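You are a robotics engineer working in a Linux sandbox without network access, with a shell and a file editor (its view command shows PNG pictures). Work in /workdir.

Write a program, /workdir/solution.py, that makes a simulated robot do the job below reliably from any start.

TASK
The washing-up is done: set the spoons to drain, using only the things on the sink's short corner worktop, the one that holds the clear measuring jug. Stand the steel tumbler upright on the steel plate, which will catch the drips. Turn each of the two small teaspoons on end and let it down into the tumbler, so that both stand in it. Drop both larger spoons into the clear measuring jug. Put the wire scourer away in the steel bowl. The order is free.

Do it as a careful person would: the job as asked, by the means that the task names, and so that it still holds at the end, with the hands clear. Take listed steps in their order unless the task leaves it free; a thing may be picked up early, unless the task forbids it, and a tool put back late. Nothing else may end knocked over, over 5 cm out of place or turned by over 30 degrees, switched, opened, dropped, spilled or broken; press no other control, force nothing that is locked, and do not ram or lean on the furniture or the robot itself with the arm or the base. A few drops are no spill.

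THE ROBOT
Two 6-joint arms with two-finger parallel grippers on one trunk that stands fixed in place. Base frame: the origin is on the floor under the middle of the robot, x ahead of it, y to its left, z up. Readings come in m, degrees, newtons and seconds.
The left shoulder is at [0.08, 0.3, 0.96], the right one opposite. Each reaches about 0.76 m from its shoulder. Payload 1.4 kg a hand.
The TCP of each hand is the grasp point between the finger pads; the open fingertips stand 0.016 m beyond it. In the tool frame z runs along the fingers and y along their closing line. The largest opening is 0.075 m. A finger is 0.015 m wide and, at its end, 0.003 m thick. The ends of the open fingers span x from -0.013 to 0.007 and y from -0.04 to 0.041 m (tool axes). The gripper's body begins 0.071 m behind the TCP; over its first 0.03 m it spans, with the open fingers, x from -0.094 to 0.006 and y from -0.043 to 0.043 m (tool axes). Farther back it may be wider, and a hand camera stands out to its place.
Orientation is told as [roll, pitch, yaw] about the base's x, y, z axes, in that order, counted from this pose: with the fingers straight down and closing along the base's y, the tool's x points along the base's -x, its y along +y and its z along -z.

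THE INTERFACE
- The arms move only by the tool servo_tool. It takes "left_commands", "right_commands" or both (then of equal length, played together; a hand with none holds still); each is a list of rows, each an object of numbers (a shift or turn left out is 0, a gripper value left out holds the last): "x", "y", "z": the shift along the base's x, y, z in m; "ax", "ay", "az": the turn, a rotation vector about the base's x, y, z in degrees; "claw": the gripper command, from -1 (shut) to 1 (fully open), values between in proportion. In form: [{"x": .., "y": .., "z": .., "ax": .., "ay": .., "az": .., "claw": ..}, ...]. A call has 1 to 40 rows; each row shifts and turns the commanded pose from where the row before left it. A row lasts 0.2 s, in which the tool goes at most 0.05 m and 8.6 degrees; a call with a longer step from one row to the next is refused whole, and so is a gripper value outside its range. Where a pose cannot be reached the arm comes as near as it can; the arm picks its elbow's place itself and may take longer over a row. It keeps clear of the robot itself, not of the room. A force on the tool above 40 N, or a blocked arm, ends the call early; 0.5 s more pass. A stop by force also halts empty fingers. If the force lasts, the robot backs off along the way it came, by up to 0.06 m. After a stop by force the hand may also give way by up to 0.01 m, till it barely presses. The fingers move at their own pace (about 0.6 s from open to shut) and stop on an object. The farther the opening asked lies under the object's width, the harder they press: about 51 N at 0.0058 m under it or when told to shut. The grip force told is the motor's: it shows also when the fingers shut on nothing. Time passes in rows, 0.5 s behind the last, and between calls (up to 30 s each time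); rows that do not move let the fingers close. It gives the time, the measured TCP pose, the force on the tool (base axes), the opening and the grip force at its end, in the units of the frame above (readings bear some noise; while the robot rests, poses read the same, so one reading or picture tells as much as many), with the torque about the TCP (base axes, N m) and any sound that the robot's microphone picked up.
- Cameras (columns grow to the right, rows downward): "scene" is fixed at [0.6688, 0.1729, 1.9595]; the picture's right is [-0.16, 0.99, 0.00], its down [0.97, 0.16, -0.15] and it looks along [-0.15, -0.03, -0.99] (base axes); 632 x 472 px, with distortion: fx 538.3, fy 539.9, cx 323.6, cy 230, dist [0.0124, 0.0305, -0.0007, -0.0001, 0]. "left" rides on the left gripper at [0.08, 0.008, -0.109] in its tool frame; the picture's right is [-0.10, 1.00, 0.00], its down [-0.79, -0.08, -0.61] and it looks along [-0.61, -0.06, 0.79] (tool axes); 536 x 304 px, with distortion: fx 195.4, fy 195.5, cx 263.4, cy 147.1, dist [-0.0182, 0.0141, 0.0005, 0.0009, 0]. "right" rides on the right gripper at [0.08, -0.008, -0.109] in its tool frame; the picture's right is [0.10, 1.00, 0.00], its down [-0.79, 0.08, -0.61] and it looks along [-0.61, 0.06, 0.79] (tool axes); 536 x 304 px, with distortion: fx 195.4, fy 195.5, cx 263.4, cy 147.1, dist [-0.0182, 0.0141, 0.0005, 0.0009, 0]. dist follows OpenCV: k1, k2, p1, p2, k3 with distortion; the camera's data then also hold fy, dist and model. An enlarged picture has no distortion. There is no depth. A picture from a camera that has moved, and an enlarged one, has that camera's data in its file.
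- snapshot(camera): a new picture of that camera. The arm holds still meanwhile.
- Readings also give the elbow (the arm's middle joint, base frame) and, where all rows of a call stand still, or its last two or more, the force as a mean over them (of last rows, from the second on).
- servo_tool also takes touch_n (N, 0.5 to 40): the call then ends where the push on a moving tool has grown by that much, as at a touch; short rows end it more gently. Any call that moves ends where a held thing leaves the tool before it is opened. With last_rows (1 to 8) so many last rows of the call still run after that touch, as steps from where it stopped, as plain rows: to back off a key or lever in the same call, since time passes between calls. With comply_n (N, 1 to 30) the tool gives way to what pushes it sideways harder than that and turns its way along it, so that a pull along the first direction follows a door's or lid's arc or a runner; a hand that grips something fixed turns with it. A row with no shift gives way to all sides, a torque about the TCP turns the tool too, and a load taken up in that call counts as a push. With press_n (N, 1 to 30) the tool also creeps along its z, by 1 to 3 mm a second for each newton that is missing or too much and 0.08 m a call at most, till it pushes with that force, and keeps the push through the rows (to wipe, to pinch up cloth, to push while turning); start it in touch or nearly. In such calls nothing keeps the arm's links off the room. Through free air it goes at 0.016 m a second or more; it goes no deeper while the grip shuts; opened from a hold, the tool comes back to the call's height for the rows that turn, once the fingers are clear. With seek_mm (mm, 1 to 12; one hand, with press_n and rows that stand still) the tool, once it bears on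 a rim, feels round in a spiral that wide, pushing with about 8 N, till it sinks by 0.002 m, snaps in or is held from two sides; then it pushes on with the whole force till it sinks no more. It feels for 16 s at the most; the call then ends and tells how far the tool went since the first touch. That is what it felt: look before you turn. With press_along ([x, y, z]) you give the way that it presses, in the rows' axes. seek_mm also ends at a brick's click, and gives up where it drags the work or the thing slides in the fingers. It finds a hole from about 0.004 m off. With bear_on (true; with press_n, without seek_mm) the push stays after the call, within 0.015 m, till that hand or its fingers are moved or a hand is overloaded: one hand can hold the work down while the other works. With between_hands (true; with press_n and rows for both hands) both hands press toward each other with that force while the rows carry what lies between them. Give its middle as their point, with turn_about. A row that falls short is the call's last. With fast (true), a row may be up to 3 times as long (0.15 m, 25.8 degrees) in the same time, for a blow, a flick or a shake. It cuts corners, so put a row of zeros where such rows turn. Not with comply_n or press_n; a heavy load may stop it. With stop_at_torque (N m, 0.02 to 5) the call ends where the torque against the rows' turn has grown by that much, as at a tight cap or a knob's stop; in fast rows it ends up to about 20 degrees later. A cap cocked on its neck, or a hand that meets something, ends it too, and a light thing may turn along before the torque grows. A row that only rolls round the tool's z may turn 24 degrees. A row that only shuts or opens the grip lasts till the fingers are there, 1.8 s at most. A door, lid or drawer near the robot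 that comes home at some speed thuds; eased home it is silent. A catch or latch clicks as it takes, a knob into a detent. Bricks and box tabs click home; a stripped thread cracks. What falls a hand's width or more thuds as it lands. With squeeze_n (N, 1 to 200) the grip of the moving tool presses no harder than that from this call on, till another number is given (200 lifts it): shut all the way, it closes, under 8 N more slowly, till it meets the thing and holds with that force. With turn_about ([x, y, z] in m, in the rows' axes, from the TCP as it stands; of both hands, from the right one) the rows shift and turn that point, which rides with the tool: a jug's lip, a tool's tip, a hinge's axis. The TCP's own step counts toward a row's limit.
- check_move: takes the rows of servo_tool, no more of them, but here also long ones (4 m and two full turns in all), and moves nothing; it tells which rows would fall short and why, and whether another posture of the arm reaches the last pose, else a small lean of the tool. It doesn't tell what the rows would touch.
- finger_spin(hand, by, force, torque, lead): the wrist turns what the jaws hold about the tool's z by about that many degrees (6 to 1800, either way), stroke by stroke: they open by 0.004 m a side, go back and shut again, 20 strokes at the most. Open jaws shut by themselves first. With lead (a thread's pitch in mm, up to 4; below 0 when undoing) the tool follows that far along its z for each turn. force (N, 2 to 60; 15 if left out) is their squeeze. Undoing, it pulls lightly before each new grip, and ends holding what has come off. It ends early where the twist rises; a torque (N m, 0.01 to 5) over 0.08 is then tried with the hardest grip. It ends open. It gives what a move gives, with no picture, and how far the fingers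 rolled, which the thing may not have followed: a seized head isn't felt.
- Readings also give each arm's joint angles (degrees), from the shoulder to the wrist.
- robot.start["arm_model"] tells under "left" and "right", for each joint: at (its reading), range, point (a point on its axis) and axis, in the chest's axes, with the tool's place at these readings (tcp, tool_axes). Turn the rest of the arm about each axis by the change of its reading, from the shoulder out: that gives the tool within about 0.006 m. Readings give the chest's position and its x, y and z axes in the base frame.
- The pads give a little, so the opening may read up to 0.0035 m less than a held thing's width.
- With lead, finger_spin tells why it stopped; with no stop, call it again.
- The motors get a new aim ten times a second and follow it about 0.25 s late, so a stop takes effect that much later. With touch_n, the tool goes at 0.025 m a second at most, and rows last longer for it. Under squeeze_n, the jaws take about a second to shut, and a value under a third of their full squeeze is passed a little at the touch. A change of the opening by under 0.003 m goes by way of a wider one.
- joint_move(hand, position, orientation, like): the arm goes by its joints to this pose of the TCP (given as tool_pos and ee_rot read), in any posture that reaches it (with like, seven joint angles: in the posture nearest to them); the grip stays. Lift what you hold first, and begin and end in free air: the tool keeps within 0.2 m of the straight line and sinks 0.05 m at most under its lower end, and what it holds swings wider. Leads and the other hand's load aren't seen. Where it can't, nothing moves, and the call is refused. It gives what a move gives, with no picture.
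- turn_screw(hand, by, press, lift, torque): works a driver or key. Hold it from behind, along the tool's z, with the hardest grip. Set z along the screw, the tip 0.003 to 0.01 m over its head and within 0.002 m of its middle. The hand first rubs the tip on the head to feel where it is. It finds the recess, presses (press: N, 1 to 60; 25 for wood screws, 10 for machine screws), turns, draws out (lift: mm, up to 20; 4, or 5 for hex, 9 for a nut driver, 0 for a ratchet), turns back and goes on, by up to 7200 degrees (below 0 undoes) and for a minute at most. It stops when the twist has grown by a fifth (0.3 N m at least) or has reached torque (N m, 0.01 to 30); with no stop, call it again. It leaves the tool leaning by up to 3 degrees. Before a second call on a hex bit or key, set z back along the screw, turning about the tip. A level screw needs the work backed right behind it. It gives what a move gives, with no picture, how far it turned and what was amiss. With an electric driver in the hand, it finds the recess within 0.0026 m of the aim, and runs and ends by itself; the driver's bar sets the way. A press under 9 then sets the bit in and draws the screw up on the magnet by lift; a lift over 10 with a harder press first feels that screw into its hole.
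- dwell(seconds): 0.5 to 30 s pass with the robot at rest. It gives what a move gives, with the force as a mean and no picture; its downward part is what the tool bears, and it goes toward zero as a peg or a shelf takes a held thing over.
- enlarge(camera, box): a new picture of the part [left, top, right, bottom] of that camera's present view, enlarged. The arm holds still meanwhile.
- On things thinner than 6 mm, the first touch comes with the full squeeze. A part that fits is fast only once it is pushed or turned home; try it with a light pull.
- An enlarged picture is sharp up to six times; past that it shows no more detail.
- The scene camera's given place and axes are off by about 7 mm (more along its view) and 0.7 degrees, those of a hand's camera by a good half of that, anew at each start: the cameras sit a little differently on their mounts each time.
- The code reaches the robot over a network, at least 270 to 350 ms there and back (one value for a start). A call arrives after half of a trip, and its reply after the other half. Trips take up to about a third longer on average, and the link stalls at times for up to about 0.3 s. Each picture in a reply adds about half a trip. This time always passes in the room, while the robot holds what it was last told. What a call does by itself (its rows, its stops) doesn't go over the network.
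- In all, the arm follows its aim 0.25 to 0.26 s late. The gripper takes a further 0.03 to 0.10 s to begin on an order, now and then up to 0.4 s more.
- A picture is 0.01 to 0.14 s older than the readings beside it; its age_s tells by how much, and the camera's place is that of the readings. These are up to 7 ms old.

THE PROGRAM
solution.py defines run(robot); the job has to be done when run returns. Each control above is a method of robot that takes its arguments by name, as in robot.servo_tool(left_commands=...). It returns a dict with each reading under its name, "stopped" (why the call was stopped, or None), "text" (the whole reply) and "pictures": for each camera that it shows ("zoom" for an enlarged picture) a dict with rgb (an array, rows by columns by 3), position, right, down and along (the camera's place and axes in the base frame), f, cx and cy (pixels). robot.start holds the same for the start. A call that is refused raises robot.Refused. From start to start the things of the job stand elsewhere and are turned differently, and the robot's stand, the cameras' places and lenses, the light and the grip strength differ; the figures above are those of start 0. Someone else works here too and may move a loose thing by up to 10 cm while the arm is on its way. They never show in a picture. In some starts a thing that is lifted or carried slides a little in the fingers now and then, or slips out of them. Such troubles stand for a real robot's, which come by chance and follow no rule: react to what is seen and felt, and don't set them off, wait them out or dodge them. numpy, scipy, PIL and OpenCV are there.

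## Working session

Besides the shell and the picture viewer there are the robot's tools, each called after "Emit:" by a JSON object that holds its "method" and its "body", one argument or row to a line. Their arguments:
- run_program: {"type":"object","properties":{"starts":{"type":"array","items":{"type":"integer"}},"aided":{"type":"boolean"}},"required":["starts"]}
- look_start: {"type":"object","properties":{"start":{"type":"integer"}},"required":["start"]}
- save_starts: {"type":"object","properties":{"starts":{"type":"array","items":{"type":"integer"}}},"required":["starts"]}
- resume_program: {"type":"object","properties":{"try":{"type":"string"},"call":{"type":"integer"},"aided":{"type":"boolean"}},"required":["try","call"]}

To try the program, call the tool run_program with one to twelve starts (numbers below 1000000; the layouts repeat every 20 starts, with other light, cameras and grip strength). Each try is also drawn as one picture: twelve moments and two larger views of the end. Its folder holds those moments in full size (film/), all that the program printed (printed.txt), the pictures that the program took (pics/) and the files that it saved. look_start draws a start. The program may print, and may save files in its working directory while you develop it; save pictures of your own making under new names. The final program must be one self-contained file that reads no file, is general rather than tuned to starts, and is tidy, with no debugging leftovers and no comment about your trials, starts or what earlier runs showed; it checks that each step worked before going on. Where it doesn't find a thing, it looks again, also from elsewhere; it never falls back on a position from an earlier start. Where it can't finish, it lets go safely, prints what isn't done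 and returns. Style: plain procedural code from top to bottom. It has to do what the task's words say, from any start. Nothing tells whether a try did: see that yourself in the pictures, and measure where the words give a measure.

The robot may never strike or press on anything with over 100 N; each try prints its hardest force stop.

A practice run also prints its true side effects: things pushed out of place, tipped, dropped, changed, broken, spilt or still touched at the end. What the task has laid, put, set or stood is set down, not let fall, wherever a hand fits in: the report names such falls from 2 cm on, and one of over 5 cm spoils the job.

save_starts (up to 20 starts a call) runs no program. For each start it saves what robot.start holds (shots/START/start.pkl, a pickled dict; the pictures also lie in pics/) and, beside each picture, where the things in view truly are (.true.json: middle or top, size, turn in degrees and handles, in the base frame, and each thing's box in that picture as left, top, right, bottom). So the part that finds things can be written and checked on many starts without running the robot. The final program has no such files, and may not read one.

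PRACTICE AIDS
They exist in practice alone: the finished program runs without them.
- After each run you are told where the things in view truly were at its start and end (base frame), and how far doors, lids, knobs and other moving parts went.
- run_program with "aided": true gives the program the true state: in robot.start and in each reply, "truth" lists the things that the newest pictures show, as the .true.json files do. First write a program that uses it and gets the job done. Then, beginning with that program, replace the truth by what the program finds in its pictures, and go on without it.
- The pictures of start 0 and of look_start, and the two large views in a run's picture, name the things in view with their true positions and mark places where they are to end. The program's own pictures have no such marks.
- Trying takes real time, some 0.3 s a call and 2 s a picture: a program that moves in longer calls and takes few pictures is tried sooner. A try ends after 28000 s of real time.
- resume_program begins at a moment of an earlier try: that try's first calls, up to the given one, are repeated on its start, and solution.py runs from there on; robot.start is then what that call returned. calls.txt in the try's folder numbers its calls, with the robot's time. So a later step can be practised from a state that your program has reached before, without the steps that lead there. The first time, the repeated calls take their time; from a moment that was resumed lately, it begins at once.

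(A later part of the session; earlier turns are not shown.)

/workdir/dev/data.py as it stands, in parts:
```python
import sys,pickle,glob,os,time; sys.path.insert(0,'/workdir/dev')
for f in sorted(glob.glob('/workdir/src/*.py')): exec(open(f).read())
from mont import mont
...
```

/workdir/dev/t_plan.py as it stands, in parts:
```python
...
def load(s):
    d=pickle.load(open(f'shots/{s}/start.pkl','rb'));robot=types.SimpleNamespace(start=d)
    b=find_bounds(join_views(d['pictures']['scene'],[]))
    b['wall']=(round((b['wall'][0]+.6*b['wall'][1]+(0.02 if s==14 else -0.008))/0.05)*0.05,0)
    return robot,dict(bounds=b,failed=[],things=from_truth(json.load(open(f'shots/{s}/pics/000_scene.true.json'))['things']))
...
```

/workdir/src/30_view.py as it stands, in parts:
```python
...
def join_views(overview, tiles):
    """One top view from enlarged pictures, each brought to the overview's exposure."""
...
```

View /workdir/runs/019_start157/film.png

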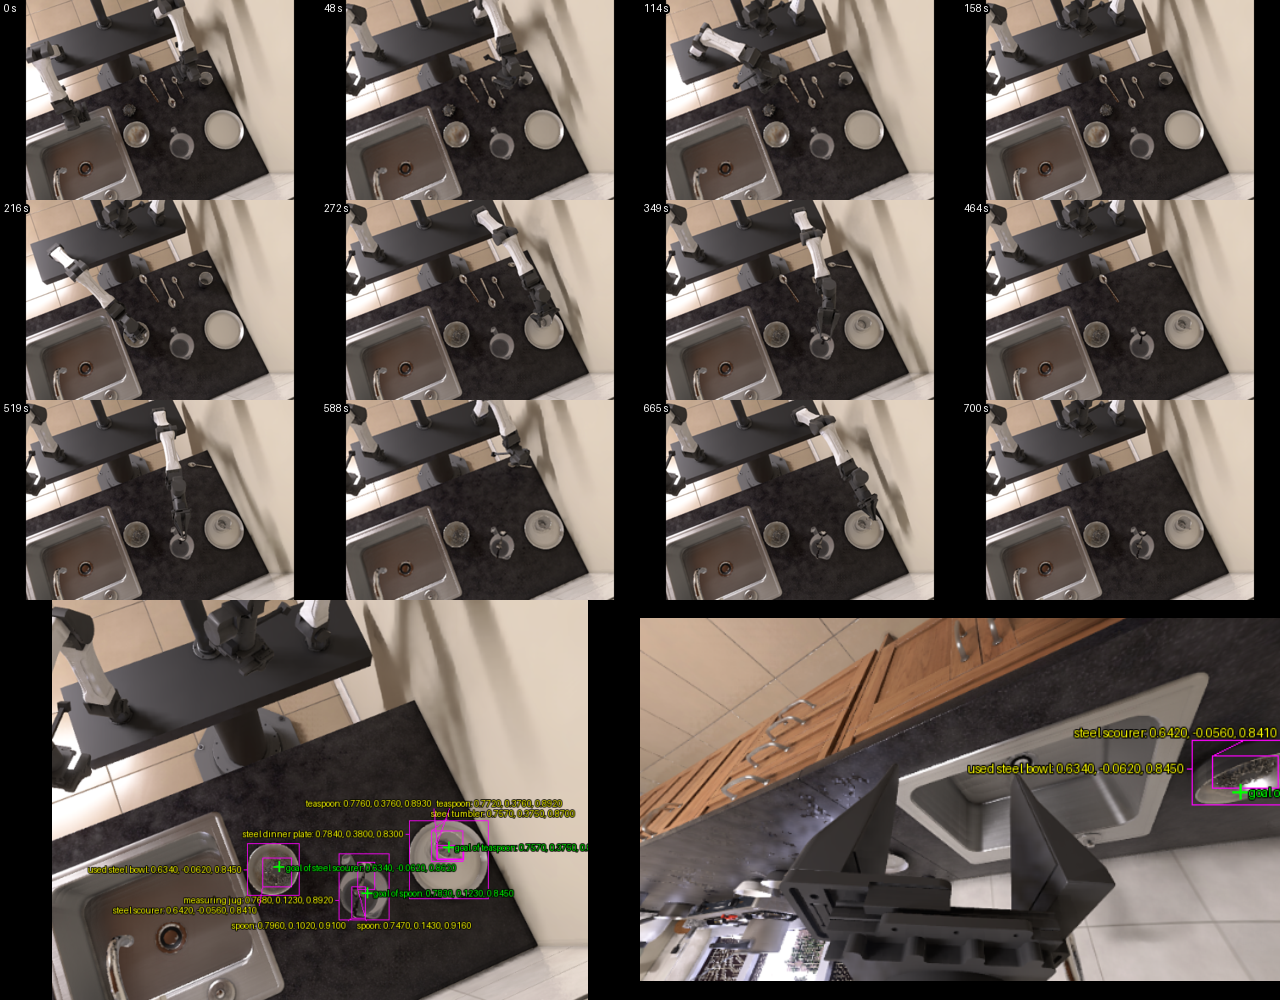

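View /workdir/runs/019_start151/film.png

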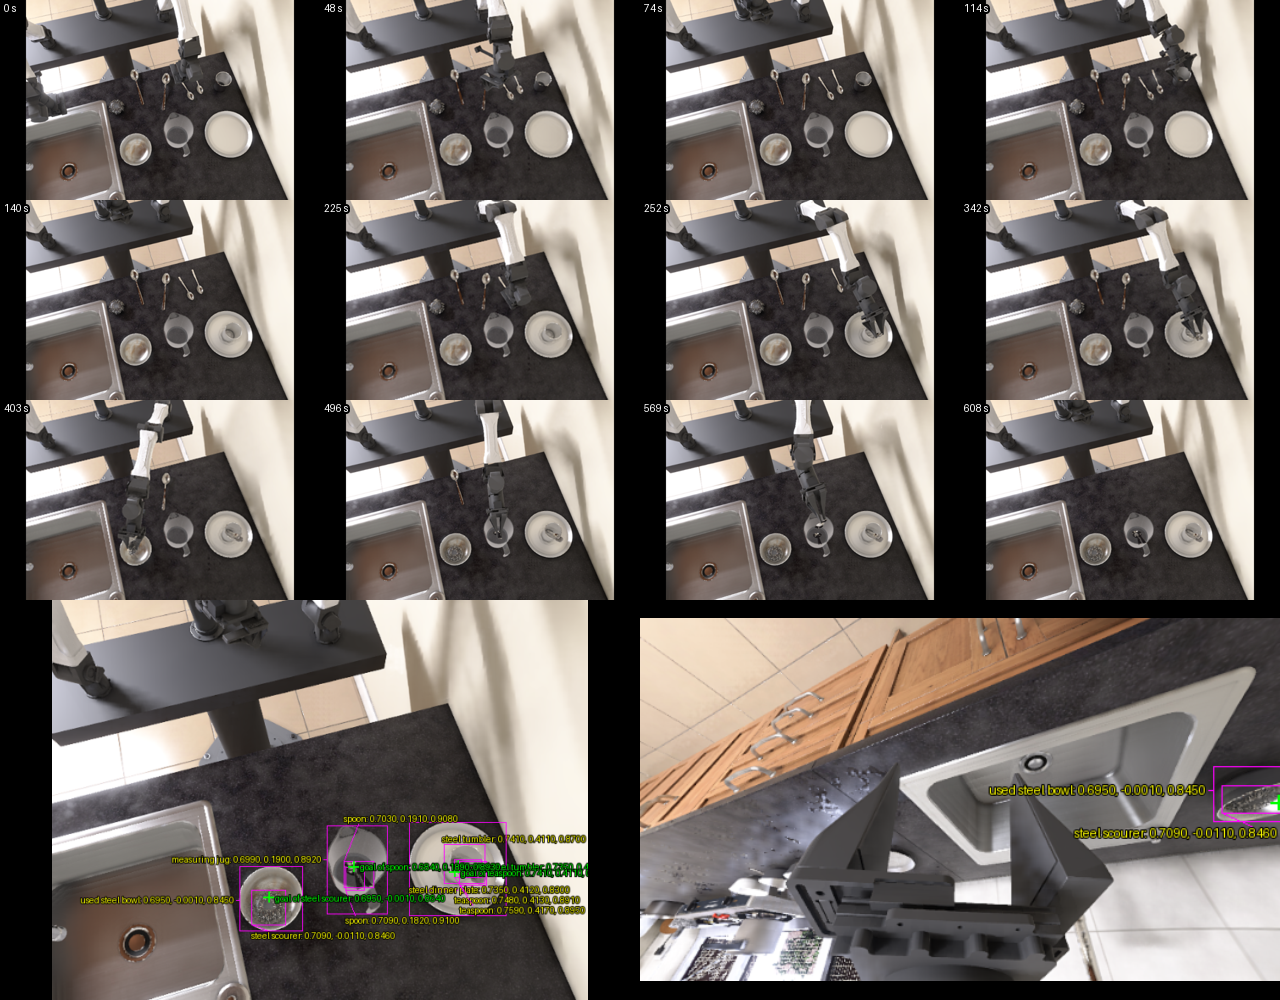

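```bash
cd /workdir; grep -n -i "left the tool\|stopped" runs/019_start151/calls.txt | cut -c1-200; ls runs/019_start157/pics | tail -8; ls runs/019_start157/film
```

```text
350_zoom.json
350_zoom.png
351_zoom.json
351_zoom.png
352_zoom.json
352_zoom.png
353_zoom.json
353_zoom.png
00_0s.png
01_48s.png
02_114s.png
03_158s.png
04_216s.png
05_272s.png
06_349s.png
07_464s.png
08_519s.png
09_588s.png
10_665s.png
11_700s.png
```

```bash
cd /workdir; export OMP_NUM_THREADS=1; cat > dev/ends.py <<'E'
import sys,glob,json,re
for f in sorted(glob.glob('/workdir/src/*.py')): exec(open(f).read())
def pic(f):
    j=json.load(open(f[:-4]+'.json'));j={k:(np.array(v) if isinstance(v,list) else v) for k,v in j.items()};j['rgb']=cv2.imread(f)[...,::-1];return j
out=[]
for d in sys.argv[1:]:
    fs=sorted(glob.glob(d+'/pics/*.png'),key=lambda f:int(re.search(r'(\d+)_[a-z]+.png',f).group(1)))
    i=max(k for k,f in enumerate(fs) if f.endswith('scene.png'))
    v=join_views(pic(fs[i]),[pic(f) for f in fs[i+1:] if 'zoom' in f])
    l=np.exp(v['light'][330:770,80:920])-10;im=np.uint8(np.clip((l/255)**0.8*270,0,255))
    im=cv2.resize(im,None,fx=0.75,fy=0.75,interpolation=cv2.INTER_AREA);cv2.putText(im,d[-3:],(5,20),0,0.7,255,2);out.append(im)
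out+=[out[0]*0]*(len(out)%2)
cv2.imwrite('/workdir/view/ends.png',np.vstack([np.hstack(out[k:k+2]) for k in range(0,len(out),2)]))
E
python3 dev/ends.py runs/019*; head -3 runs/019_start151/calls.txt | cut -c1-200; awk 'NR>=60 && NR<=135' runs/019_start151/calls.txt | cut -c1-70 | grep -v "enlarge" | tr '\n' ';' | cut -c1-2500
```

```text
1 4.0 s servo_tool
2 6.9 s servo_tool
3 7.2 s snapshot
60 123.9 s servo_tool;61 125.3 s servo_tool;62 125.7 s snapshot;64 129.0 s servo_tool;65 131.7 s servo_tool;66 133.1 s servo_tool;67 139.7 s servo_tool;68 140.0 s snapshot;78 161.7 s servo_tool;79 163.3 s servo_tool;80 163.6 s snapshot;81 166.7 s servo_tool;82 167.0 s snapshot;83 169.1 s servo_tool;84 169.4 s snapshot;85 171.4 s servo_tool;86 171.8 s snapshot;87 173.4 s servo_tool;88 175.1 s servo_tool;89 177.7 s servo_tool;90 178.8 s servo_tool;91 180.8 s servo_tool;92 183.5 s servo_tool;93 185.1 s servo_tool;94 189.8 s servo_tool;95 190.1 s snapshot;105 212.4 s servo_tool;106 214.1 s servo_tool;107 214.4 s snapshot;108 217.8 s servo_tool;109 218.1 s snapshot;110 219.9 s servo_tool;111 220.3 s snapshot;112 222.3 s servo_tool;113 222.7 s snapshot;114 224.5 s servo_tool;115 226.1 s servo_tool;116 228.6 s servo_tool;117 235.8 s servo_tool;118 238.0 s servo_tool;119 238.3 s snapshot;121 241.2 s servo_tool;122 242.8 s servo_tool;123 244.1 s servo_tool;124 246.2 s servo_tool;125 247.4 s servo_tool;126 249.0 s servo_tool;127 250.4 s servo_tool;128 251.8 s servo_tool;129 252.2 s snapshot;131 255.6 s servo_tool;132 258.2 s servo_tool;133 260.7 s servo_tool;134 267.4 s servo_tool;135 267.7 s snapshot;/workdir/dev/ends.py:10: RuntimeWarning: invalid value encountered in power
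  l=np.exp(v['light'][330:770,80:920])-10;im=np.uint8(np.clip((l/255)**0.8*270,0,255))
/workdir/dev/ends.py:10: RuntimeWarning: invalid value encountered in cast
  l=np.exp(v['light'][330:770,80:920])-10;im=np.uint8(np.clip((l/255)**0.8*270,0,255))
```

View /workdir/view/ends.png

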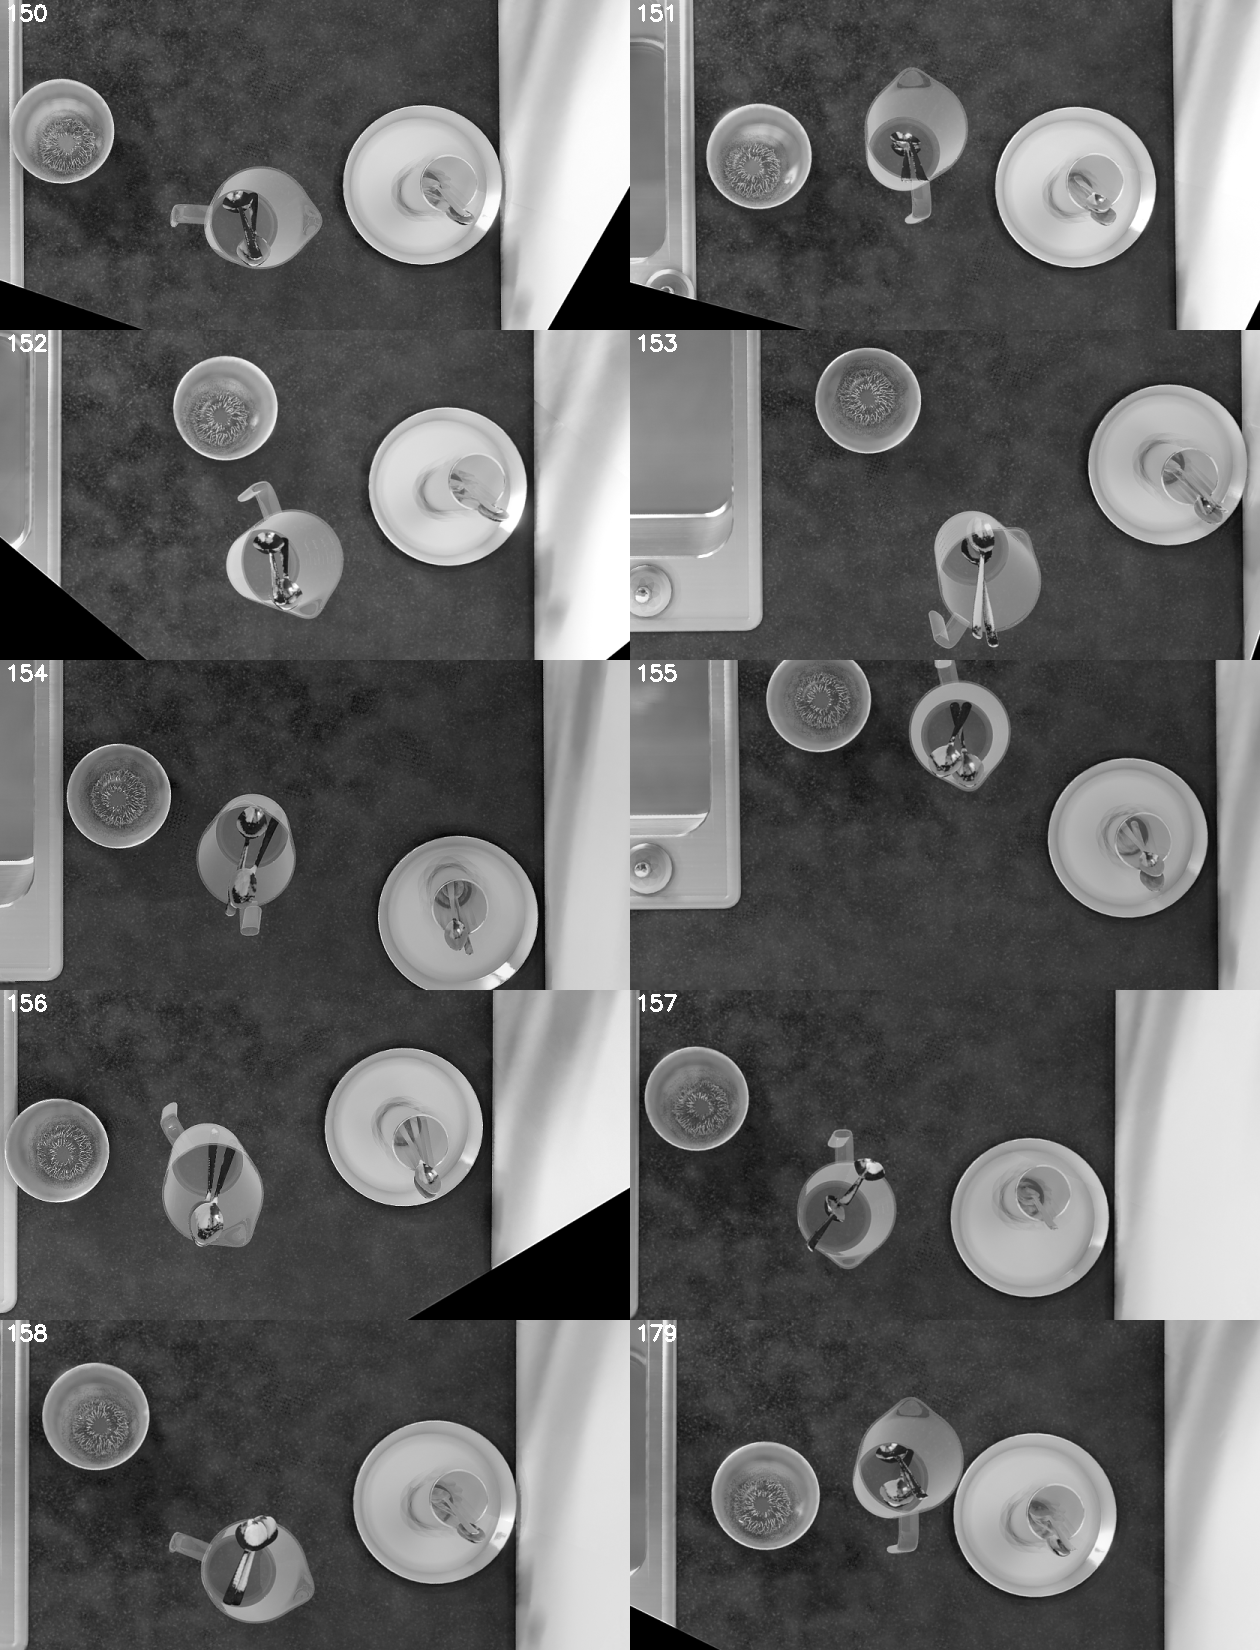

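Emit:
{"method": "run_program", "body": {
  "starts": [140,141,142,143,144,145,146,147,148,149]
}}

```text
start 140: the program ran to its end; ended at 627 s after 295 calls; force stops 0; side effects: none; picture: runs/020_start140/film.png
truly, at the start (base frame, m): steel tumbler middle [0.545, 0.384, 0.866], turned -83.0 degrees; steel dinner plate middle [0.734, 0.397, 0.83], turned -172.0 degrees; teaspoon middle [0.445, 0.408, 0.827], turned 94.0 degrees; tumbler top [0.545, 0.384, 0.824], turned -83.0 degrees; teaspoon middle [0.449, 0.261, 0.827], turned -177.0 degrees; spoon middle [0.45, 0.198, 0.829], turned -8.0 degrees; measuring jug middle [0.691, 0.126, 0.892], turned 176.0 degrees; spoon middle [0.407, 0.055, 0.829], turned 173.0 degrees; steel scourer middle [0.36, -0.06, 0.837], turned -156.0 degrees; used steel bowl middle [0.694, -0.066, 0.845], turned 65.0 degrees; sink unit cupboard door middle [0.374, 0.218, 0.47], turned to 0.0 degrees (shut 0.0, open 94.0)
truly, at the end (base frame, m): steel tumbler middle [0.737, 0.396, 0.87], turned -87.0 degrees; steel dinner plate middle [0.734, 0.397, 0.83], turned -172.0 degrees; teaspoon middle [0.748, 0.401, 0.889], turned -164.0 degrees; tumbler top [0.737, 0.396, 0.828], turned -87.0 degrees; teaspoon middle [0.754, 0.395, 0.891], turned -169.0 degrees; spoon middle [0.719, 0.131, 0.903], turned -13.0 degrees; measuring jug middle [0.691, 0.126, 0.892], turned 177.0 degrees; spoon middle [0.7, 0.116, 0.915], turned 138.0 degrees; steel scourer middle [0.711, -0.061, 0.846], turned -176.0 degrees; used steel bowl middle [0.694, -0.066, 0.845], turned 65.0 degrees
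truly, parts that move: sink unit cupboard door turns from 0 (shut) to 94 (open) degrees: 0 at the start, 0 to 0 on the way, 0 at the end; tap spout turns from 0 (shut) to 60 (open) degrees: 0 at the start, 0 to 0 on the way, 0 at the end
take: the teaspoon no longer shows where it was
The job is done.

start 141: the program ran to its end; ended at 829 s after 383 calls; force stops 0; side effects: none; picture: runs/020_start141/film.png
truly, at the start (base frame, m): steel tumbler middle [0.459, 0.498, 0.866], turned 44.0 degrees; steel dinner plate middle [0.74, 0.415, 0.83], turned 8.0 degrees; teaspoon middle [0.339, 0.461, 0.827], turned 130.0 degrees; tumbler top [0.459, 0.498, 0.824], turned 44.0 degrees; teaspoon middle [0.386, 0.357, 0.827], turned -8.0 degrees; spoon middle [0.411, 0.258, 0.829], turned -2.0 degrees; measuring jug middle [0.63, 0.173, 0.892], turned -175.0 degrees; spoon middle [0.387, 0.154, 0.829], turned 171.0 degrees; steel scourer middle [0.39, -0.011, 0.837], turned -66.0 degrees; used steel bowl middle [0.569, 0.0, 0.845], turned 102.0 degrees; tap spout middle [0.747, -0.36, 1.092], turned to 0.0 degrees (shut 0.0, open 60.0); plug middle [0.819, -0.263, 0.836], turned -90.0 degrees; tap lever middle [0.825, -0.42, 0.892], turned to 0.0 degrees (shut 0.0, open 40.0)
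truly, at the end (base frame, m): steel tumbler middle [0.745, 0.416, 0.87], turned -12.0 degrees; steel dinner plate middle [0.74, 0.415, 0.83], turned 8.0 degrees; teaspoon middle [0.763, 0.419, 0.892], turned -171.0 degrees; tumbler top [0.745, 0.416, 0.828], turned -12.0 degrees; teaspoon middle [0.752, 0.419, 0.891], turned 18.0 degrees; spoon middle [0.653, 0.186, 0.904], turned -4.0 degrees; measuring jug middle [0.631, 0.173, 0.892], turned -175.0 degrees; spoon middle [0.662, 0.18, 0.903], turned 176.0 degrees; steel scourer middle [0.578, -0.005, 0.841], turned -54.0 degrees; used steel bowl middle [0.569, 0.0, 0.845], turned 101.0 degrees
truly, parts that move: tap spout turns from 0 (shut) to 60 (open) degrees: 0 at the start, 0 to 0 on the way, 0 at the end; tap lever turns from 0 (shut) to 40 (open) degrees: 0 at the start, 0 to 0 on the way, 0 at the end
take: the tumbler no longer shows where it was
put: the left arm stopped: stopped in row 9 (left hand): the held thing left the tool; the commanded pose is now the measured one
take: the spoon no longer shows where it was
put: the left arm stopped: stopped in row 14 (left hand): the held thing left the tool; the commanded pose is now the measured one
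The job is done.

start 142: the program ran to its end; ended at 544 s after 277 calls; force stops 0; side effects: none; picture: runs/020_start142/film.png
truly, at the start (base frame, m): steel tumbler middle [0.431, 0.386, 0.866], turned 33.0 degrees; steel dinner plate middle [0.65, 0.346, 0.83], turned 94.0 degrees; teaspoon middle [0.416, 0.306, 0.827], turned -2.0 degrees; teaspoon middle [0.452, 0.243, 0.827], turned 7.0 degrees; spoon middle [0.478, 0.18, 0.829], turned 0.0 degrees; measuring jug middle [0.79, 0.102, 0.892], turned 86.0 degrees; spoon middle [0.458, 0.017, 0.829], turned -99.0 degrees; steel scourer middle [0.369, -0.032, 0.837], turned 94.0 degrees; used steel bowl middle [0.586, -0.008, 0.845], turned -178.0 degrees; sink unit cupboard door middle [0.374, 0.218, 0.47], turned to 0.0 degrees (shut 0.0, open 94.0)
truly, at the end (base frame, m): steel tumbler middle [0.651, 0.347, 0.87], turned 24.0 degrees; steel dinner plate middle [0.65, 0.346, 0.83], turned 94.0 degrees; teaspoon middle [0.657, 0.346, 0.891], turned 4.0 degrees; teaspoon middle [0.67, 0.349, 0.894], turned -3.0 degrees; spoon middle [0.793, 0.087, 0.904], turned -22.0 degrees; measuring jug middle [0.79, 0.101, 0.892], turned 86.0 degrees; spoon middle [0.773, 0.085, 0.903], turned 129.0 degrees; steel scourer middle [0.595, -0.012, 0.841], turned 110.0 degrees; used steel bowl middle [0.586, -0.008, 0.845], turned -178.0 degrees
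truly, parts that move: sink unit cupboard door turns from 0 (shut) to 94 (open) degrees: 0 at the start, 0 to 0 on the way, 0 at the end
take: the scourer no longer shows where it was
The job is done.

start 143: the program ran to its end; ended at 566 s after 279 calls; force stops 0; side effects: none; picture: runs/020_start143/film.png
truly, at the start (base frame, m): steel tumbler middle [0.415, 0.553, 0.866], turned -120.0 degrees; steel dinner plate middle [0.783, 0.495, 0.83], turned -146.0 degrees; teaspoon middle [0.468, 0.394, 0.827], turned 166.0 degrees; tumbler top [0.415, 0.553, 0.824], turned -120.0 degrees; teaspoon middle [0.45, 0.33, 0.827], turned 0.0 degrees; spoon middle [0.435, 0.273, 0.829], turned 179.0 degrees; measuring jug middle [0.773, 0.188, 0.892], turned 67.0 degrees; spoon middle [0.392, 0.176, 0.829], turned 158.0 degrees; steel scourer middle [0.415, 0.027, 0.837], turned 45.0 degrees; used steel bowl middle [0.589, 0.036, 0.845], turned -171.0 degrees; sink unit cupboard door middle [0.374, 0.318, 0.47], turned to 0.0 degrees (shut 0.0, open 94.0); tap spout middle [0.797, -0.31, 1.092], turned to 0.0 degrees (shut 0.0, open 60.0)
truly, at the end (base frame, m): steel tumbler middle [0.748, 0.485, 0.87], turned -127.0 degrees; steel dinner plate middle [0.783, 0.495, 0.83], turned -146.0 degrees; teaspoon middle [0.754, 0.488, 0.892], turned -163.0 degrees; tumbler top [0.748, 0.485, 0.828], turned -127.0 degrees; teaspoon middle [0.761, 0.489, 0.892], turned 28.0 degrees; spoon middle [0.784, 0.17, 0.907], turned 168.0 degrees; measuring jug middle [0.773, 0.188, 0.892], turned 67.0 degrees; spoon middle [0.775, 0.176, 0.904], turned -174.0 degrees; steel scourer middle [0.597, 0.031, 0.841], turned 55.0 degrees; used steel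 bowl middle [0.589, 0.036, 0.845], turned -171.0 degrees
truly, parts that move: sink unit cupboard door turns from 0 (shut) to 94 (open) degrees: 0 at the start, 0 to 0 on the way, 0 at the end; tap spout turns from 0 (shut) to 60 (open) degrees: 0 at the start, 0 to 0 on the way, 0 at the end
take: the tumbler no longer shows where it was
The job is done.

start 144: the program ran to its end; ended at 694 s after 340 calls; force stops 0; side effects: none; picture: runs/020_start144/film.png
truly, at the start (base frame, m): steel tumbler middle [0.447, 0.447, 0.866], turned -175.0 degrees; steel dinner plate middle [0.78, 0.361, 0.83], turned -145.0 degrees; teaspoon middle [0.546, 0.384, 0.827], turned -96.0 degrees; tumbler top [0.447, 0.447, 0.824], turned -175.0 degrees; teaspoon middle [0.412, 0.306, 0.827], turned -158.0 degrees; spoon middle [0.49, 0.213, 0.829], turned 171.0 degrees; measuring jug middle [0.753, 0.135, 0.892], turned 6.0 degrees; spoon middle [0.471, 0.085, 0.829], turned 161.0 degrees; steel scourer middle [0.362, -0.064, 0.837], turned -40.0 degrees; used steel bowl middle [0.696, -0.063, 0.845], turned 172.0 degrees; sink unit cupboard door middle [0.374, 0.218, 0.47], turned to 0.0 degrees (shut 0.0, open 94.0)
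truly, at the end (base frame, m): steel tumbler middle [0.754, 0.363, 0.87], turned 128.0 degrees; steel dinner plate middle [0.78, 0.361, 0.83], turned -145.0 degrees; teaspoon middle [0.768, 0.36, 0.891], turned 31.0 degrees; teaspoon middle [0.761, 0.363, 0.892], turned 179.0 degrees; spoon middle [0.755, 0.132, 0.907], turned 165.0 degrees; measuring jug middle [0.753, 0.135, 0.892], turned 6.0 degrees; spoon middle [0.745, 0.13, 0.903], turned 149.0 degrees; steel scourer middle [0.714, -0.056, 0.847], turned -57.0 degrees; used steel bowl middle [0.696, -0.063, 0.845], turned 172.0 degrees
truly, parts that move: sink unit cupboard door turns from 0 (shut) to 94 (open) degrees: 0 at the start, 0 to 0 on the way, 0 at the end; tap spout turns from 0 (shut) to 60 (open) degrees: 0 at the start, 0 to 0 on the way, 0 at the end
put: the left arm stopped: stopped in row 1 (left hand): the held thing left the tool; the commanded pose is now the measured one
The job is done.

start 145: the program ran to its end; ended at 616 s after 280 calls; force stops 0; side effects: none; picture: runs/020_start145/film.png
truly, at the start (base frame, m): steel tumbler middle [0.419, 0.483, 0.866], turned -106.0 degrees; steel dinner plate middle [0.608, 0.414, 0.83], turned 13.0 degrees; teaspoon middle [0.326, 0.418, 0.827], turned 72.0 degrees; tumbler top [0.419, 0.483, 0.824], turned -106.0 degrees; teaspoon middle [0.373, 0.288, 0.827], turned -5.0 degrees; spoon middle [0.47, 0.175, 0.829], turned -164.0 degrees; measuring jug middle [0.748, 0.197, 0.892], turned 12.0 degrees; spoon middle [0.368, 0.087, 0.829], turned 3.0 degrees; steel scourer middle [0.497, -0.048, 0.837], turned 75.0 degrees; used steel bowl middle [0.663, -0.017, 0.845], turned 35.0 degrees; tap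 spout middle [0.747, -0.36, 1.092], turned to 0.0 degrees (shut 0.0, open 60.0); sink unit cupboard door middle [0.324, 0.268, 0.47], turned to 0.0 degrees (shut 0.0, open 94.0); tap lever middle [0.825, -0.42, 0.892], turned to 0.0 degrees (shut 0.0, open 40.0)
truly, at the end (base frame, m): steel tumbler middle [0.609, 0.413, 0.87], turned -131.0 degrees; steel dinner plate middle [0.608, 0.414, 0.83], turned 13.0 degrees; teaspoon middle [0.615, 0.417, 0.891], turned 12.0 degrees; tumbler top [0.609, 0.413, 0.828], turned -131.0 degrees; teaspoon middle [0.627, 0.415, 0.895], turned 11.0 degrees; spoon middle [0.753, 0.189, 0.908], turned 168.0 degrees; measuring jug middle [0.748, 0.197, 0.892], turned 12.0 degrees; spoon middle [0.745, 0.208, 0.907], turned -28.0 degrees; steel scourer middle [0.671, -0.01, 0.841], turned 62.0 degrees; used steel bowl middle [0.663, -0.017, 0.845], turned 35.0 degrees
truly, parts that move: tap spout turns from 0 (shut) to 60 (open) degrees: 0 at the start, 0 to 0 on the way, 0 at the end; sink unit cupboard door turns from 0 (shut) to 94 (open) degrees: 0 at the start, 0 to 0 on the way, 0 at the end; tap lever turns from 0 (shut) to 40 (open) degrees: 0 at the start, 0 to 0 on the way, 0 at the end
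take: the fingers did not close on the scourer as meant
The job is done.

start 146: the program ran to its end; ended at 838 s after 387 calls; force stops 0; side effects: none; picture: runs/020_start146/film.png
truly, at the start (base frame, m): steel tumbler middle [0.508, 0.461, 0.866], turned 15.0 degrees; steel dinner plate middle [0.783, 0.393, 0.83], turned 91.0 degrees; teaspoon middle [0.404, 0.411, 0.827], turned 86.0 degrees; tumbler top [0.508, 0.461, 0.824], turned 15.0 degrees; teaspoon middle [0.491, 0.304, 0.827], turned 61.0 degrees; spoon middle [0.478, 0.18, 0.829], turned 0.0 degrees; measuring jug middle [0.705, 0.14, 0.892], turned 0.0 degrees; spoon middle [0.432, 0.066, 0.829], turned 5.0 degrees; steel scourer middle [0.365, -0.119, 0.837], turned -23.0 degrees; used steel bowl middle [0.712, -0.063, 0.845], turned 20.0 degrees; sink unit cupboard door middle [0.374, 0.218, 0.47], turned to 0.0 degrees (shut 0.0, open 94.0)
truly, at the end (base frame, m): steel tumbler middle [0.765, 0.39, 0.87], turned -57.0 degrees; steel dinner plate middle [0.783, 0.393, 0.83], turned 91.0 degrees; teaspoon middle [0.779, 0.391, 0.893], turned -171.0 degrees; tumbler top [0.765, 0.39, 0.828], turned -57.0 degrees; teaspoon middle [0.787, 0.391, 0.893], turned 13.0 degrees; spoon middle [0.65, 0.053, 0.904], turned -23.0 degrees; measuring jug middle [0.661, 0.055, 0.892], turned 1.0 degrees; spoon middle [0.657, 0.064, 0.907], turned -42.0 degrees; steel scourer middle [0.721, -0.058, 0.841], turned -40.0 degrees; used steel bowl middle [0.712, -0.063, 0.845], turned 20.0 degrees
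truly, parts that move: sink unit cupboard door turns from 0 (shut) to 94 (open) degrees: 0 at the start, 0 to 0 on the way, 0 at the end
take: the scourer no longer shows where it was
put: the load does not go down
The job is done.

start 147: the program ran to its end; ended at 612 s after 297 calls; force stops 0; side effects: none; picture: runs/020_start147/film.png
truly, at the start (base frame, m): steel tumbler middle [0.346, 0.47, 0.866], turned 42.0 degrees; steel dinner plate middle [0.626, 0.425, 0.83], turned -2.0 degrees; teaspoon middle [0.346, 0.373, 0.827], turned -4.0 degrees; tumbler top [0.346, 0.47, 0.824], turned 42.0 degrees; teaspoon middle [0.4, 0.28, 0.827], turned 0.0 degrees; spoon middle [0.428, 0.23, 0.829], turned 0.0 degrees; measuring jug middle [0.797, 0.186, 0.892], turned 16.0 degrees; spoon middle [0.352, 0.119, 0.829], turned 36.0 degrees; steel scourer middle [0.397, -0.01, 0.837], turned 5.0 degrees; used steel bowl middle [0.629, 0.0, 0.845], turned -104.0 degrees; tap spout middle [0.747, -0.36, 1.092], turned to 0.0 degrees (shut 0.0, open 60.0); sink unit cupboard door middle [0.324, 0.268, 0.47], turned to 0.0 degrees (shut 0.0, open 94.0); tap lever middle [0.825, -0.42, 0.892], turned to 0.0 degrees (shut 0.0, open 40.0)
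truly, at the end (base frame, m): steel tumbler middle [0.626, 0.426, 0.87], turned 24.0 degrees; steel dinner plate middle [0.626, 0.425, 0.83], turned -2.0 degrees; teaspoon middle [0.643, 0.433, 0.895], turned 6.0 degrees; tumbler top [0.626, 0.426, 0.828], turned 24.0 degrees; teaspoon middle [0.632, 0.427, 0.891], turned 10.0 degrees; spoon middle [0.787, 0.183, 0.905], turned -10.0 degrees; measuring jug middle [0.797, 0.186, 0.892], turned 16.0 degrees; spoon middle [0.787, 0.197, 0.907], turned -5.0 degrees; steel scourer middle [0.647, -0.007, 0.848], turned 20.0 degrees; used steel bowl middle [0.629, 0.001, 0.845], turned -103.0 degrees
truly, parts that move: tap spout turns from 0 (shut) to 60 (open) degrees: 0 at the start, 0 to 0 on the way, 0 at the end; sink unit cupboard door turns from 0 (shut) to 94 (open) degrees: 0 at the start, 0 to 0 on the way, 0 at the end; tap lever turns from 0 (shut) to 40 (open) degrees: 0 at the start, 0 to 0 on the way, 0 at the end
put: the tumbler no longer shows where it was
The job is done.

start 148: the program ran to its end; ended at 1023 s after 408 calls; force stops 0; side effects: tumbler tipped; picture: runs/020_start148/film.png
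truly, at the start (base frame, m): steel tumbler middle [0.363, 0.417, 0.866], turned 83.0 degrees; steel dinner plate middle [0.803, 0.389, 0.83], turned -40.0 degrees; teaspoon middle [0.503, 0.349, 0.827], turned 47.0 degrees; tumbler top [0.363, 0.417, 0.824], turned 83.0 degrees; teaspoon middle [0.45, 0.23, 0.827], turned 0.0 degrees; spoon middle [0.478, 0.18, 0.829], turned 0.0 degrees; measuring jug middle [0.705, 0.14, 0.892], turned 0.0 degrees; spoon middle [0.395, 0.071, 0.829], turned 169.0 degrees; steel scourer middle [0.389, -0.092, 0.837], turned -170.0 degrees; used steel bowl middle [0.709, -0.004, 0.845], turned -175.0 degrees; sink unit cupboard door middle [0.374, 0.218, 0.47], turned to 0.0 degrees (shut 0.0, open 94.0)
truly, at the end (base frame, m): steel tumbler middle [0.37, 0.411, 0.851], turned 25.0 degrees; steel dinner plate middle [0.803, 0.389, 0.83], turned -40.0 degrees; teaspoon middle [0.503, 0.349, 0.827], turned 47.0 degrees; tumbler top [0.373, 0.369, 0.848], turned 25.0 degrees; teaspoon middle [0.45, 0.23, 0.827], turned 0.0 degrees; spoon middle [0.696, 0.142, 0.905], turned -19.0 degrees; measuring jug middle [0.704, 0.14, 0.892], turned 0.0 degrees; spoon middle [0.69, 0.136, 0.908], turned 180.0 degrees; steel scourer middle [0.714, -0.002, 0.841], turned 179.0 degrees; used steel bowl middle [0.709, -0.005, 0.845], turned -177.0 degrees
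truly, parts that move: sink unit cupboard door turns from 0 (shut) to 94 (open) degrees: 0 at the start, 0 to 0 on the way, 0 at the end; tap spout turns from 0 (shut) to 60 (open) degrees: 0 at the start, 0 to 0 on the way, 0 at the end
take: the tumbler no longer shows where it was
travel: there is no free way
travel: there is no free way
travel: there is no free way
take: the tumbler no longer shows where it was
take: the fingers did not close on the tumbler as meant
Not done: the teaspoon has not been brought to the tumbler.
Not done: the teaspoon has not been brought to the tumbler.
Not done: a tumbler could not be found.

start 149: the program ran to its end; ended at 688 s after 344 calls; force stops 3, the hardest at 40 N; side effects: none; picture: runs/020_start149/film.png
truly, at the start (base frame, m): steel tumbler middle [0.543, 0.43, 0.866], turned -169.0 degrees; steel dinner plate middle [0.773, 0.435, 0.83], turned 134.0 degrees; teaspoon middle [0.5, 0.36, 0.827], turned 0.0 degrees; teaspoon middle [0.527, 0.295, 0.827], turned -165.0 degrees; spoon middle [0.528, 0.23, 0.829], turned 0.0 degrees; measuring jug middle [0.749, 0.207, 0.892], turned 177.0 degrees; spoon middle [0.484, 0.148, 0.829], turned -12.0 degrees; steel scourer middle [0.431, -0.034, 0.837], turned 152.0 degrees; used steel bowl middle [0.705, 0.007, 0.845], turned 83.0 degrees; sink unit cupboard door middle [0.424, 0.268, 0.47], turned to 0.0 degrees (shut 0.0, open 94.0)
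truly, at the end (base frame, m): steel tumbler middle [0.776, 0.432, 0.87], turned -173.0 degrees; steel dinner plate middle [0.773, 0.435, 0.83], turned 134.0 degrees; teaspoon middle [0.782, 0.434, 0.891], turned 11.0 degrees; tumbler top [0.776, 0.432, 0.828], turned -173.0 degrees; teaspoon middle [0.794, 0.435, 0.892], turned -170.0 degrees; spoon middle [0.768, 0.198, 0.907], turned 18.0 degrees; measuring jug middle [0.749, 0.207, 0.892], turned 178.0 degrees; spoon middle [0.774, 0.213, 0.902], turned -13.0 degrees; steel scourer middle [0.721, 0.0, 0.847], turned 170.0 degrees; used steel bowl middle [0.705, 0.007, 0.845], turned 82.0 degrees
truly, parts that move: sink unit cupboard door turns from 0 (shut) to 94 (open) degrees: 0 at the start, 0 to 0 on the way, 0 at the end; tap spout turns from 0 (shut) to 60 (open) degrees: 0 at the start, 0 to 0 on the way, 0 at the end
take: the left arm stopped: stopped in row 2 (left hand): the force on the tool passed its limit at 40 N (the readings are from after the stop); the commanded pose is now the measured one
withdraw: the left arm stopped: stopped in row 4 (left hand): the force on the tool passed its limit at 40 N (the readings are from after the stop); the commanded pose is now the measured one
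withdraw: a pose is out of reach
withdraw: a pose is out of reach
travel: the left arm stopped: stopped in row 3 (left hand): the force on the tool passed its limit at 40 N (the readings are from after the stop); the commanded pose is now the measured one
put: the left arm stopped: stopped in row 9 (left hand): the held thing left the tool; the commanded pose is now the measured one
The job is done.
```

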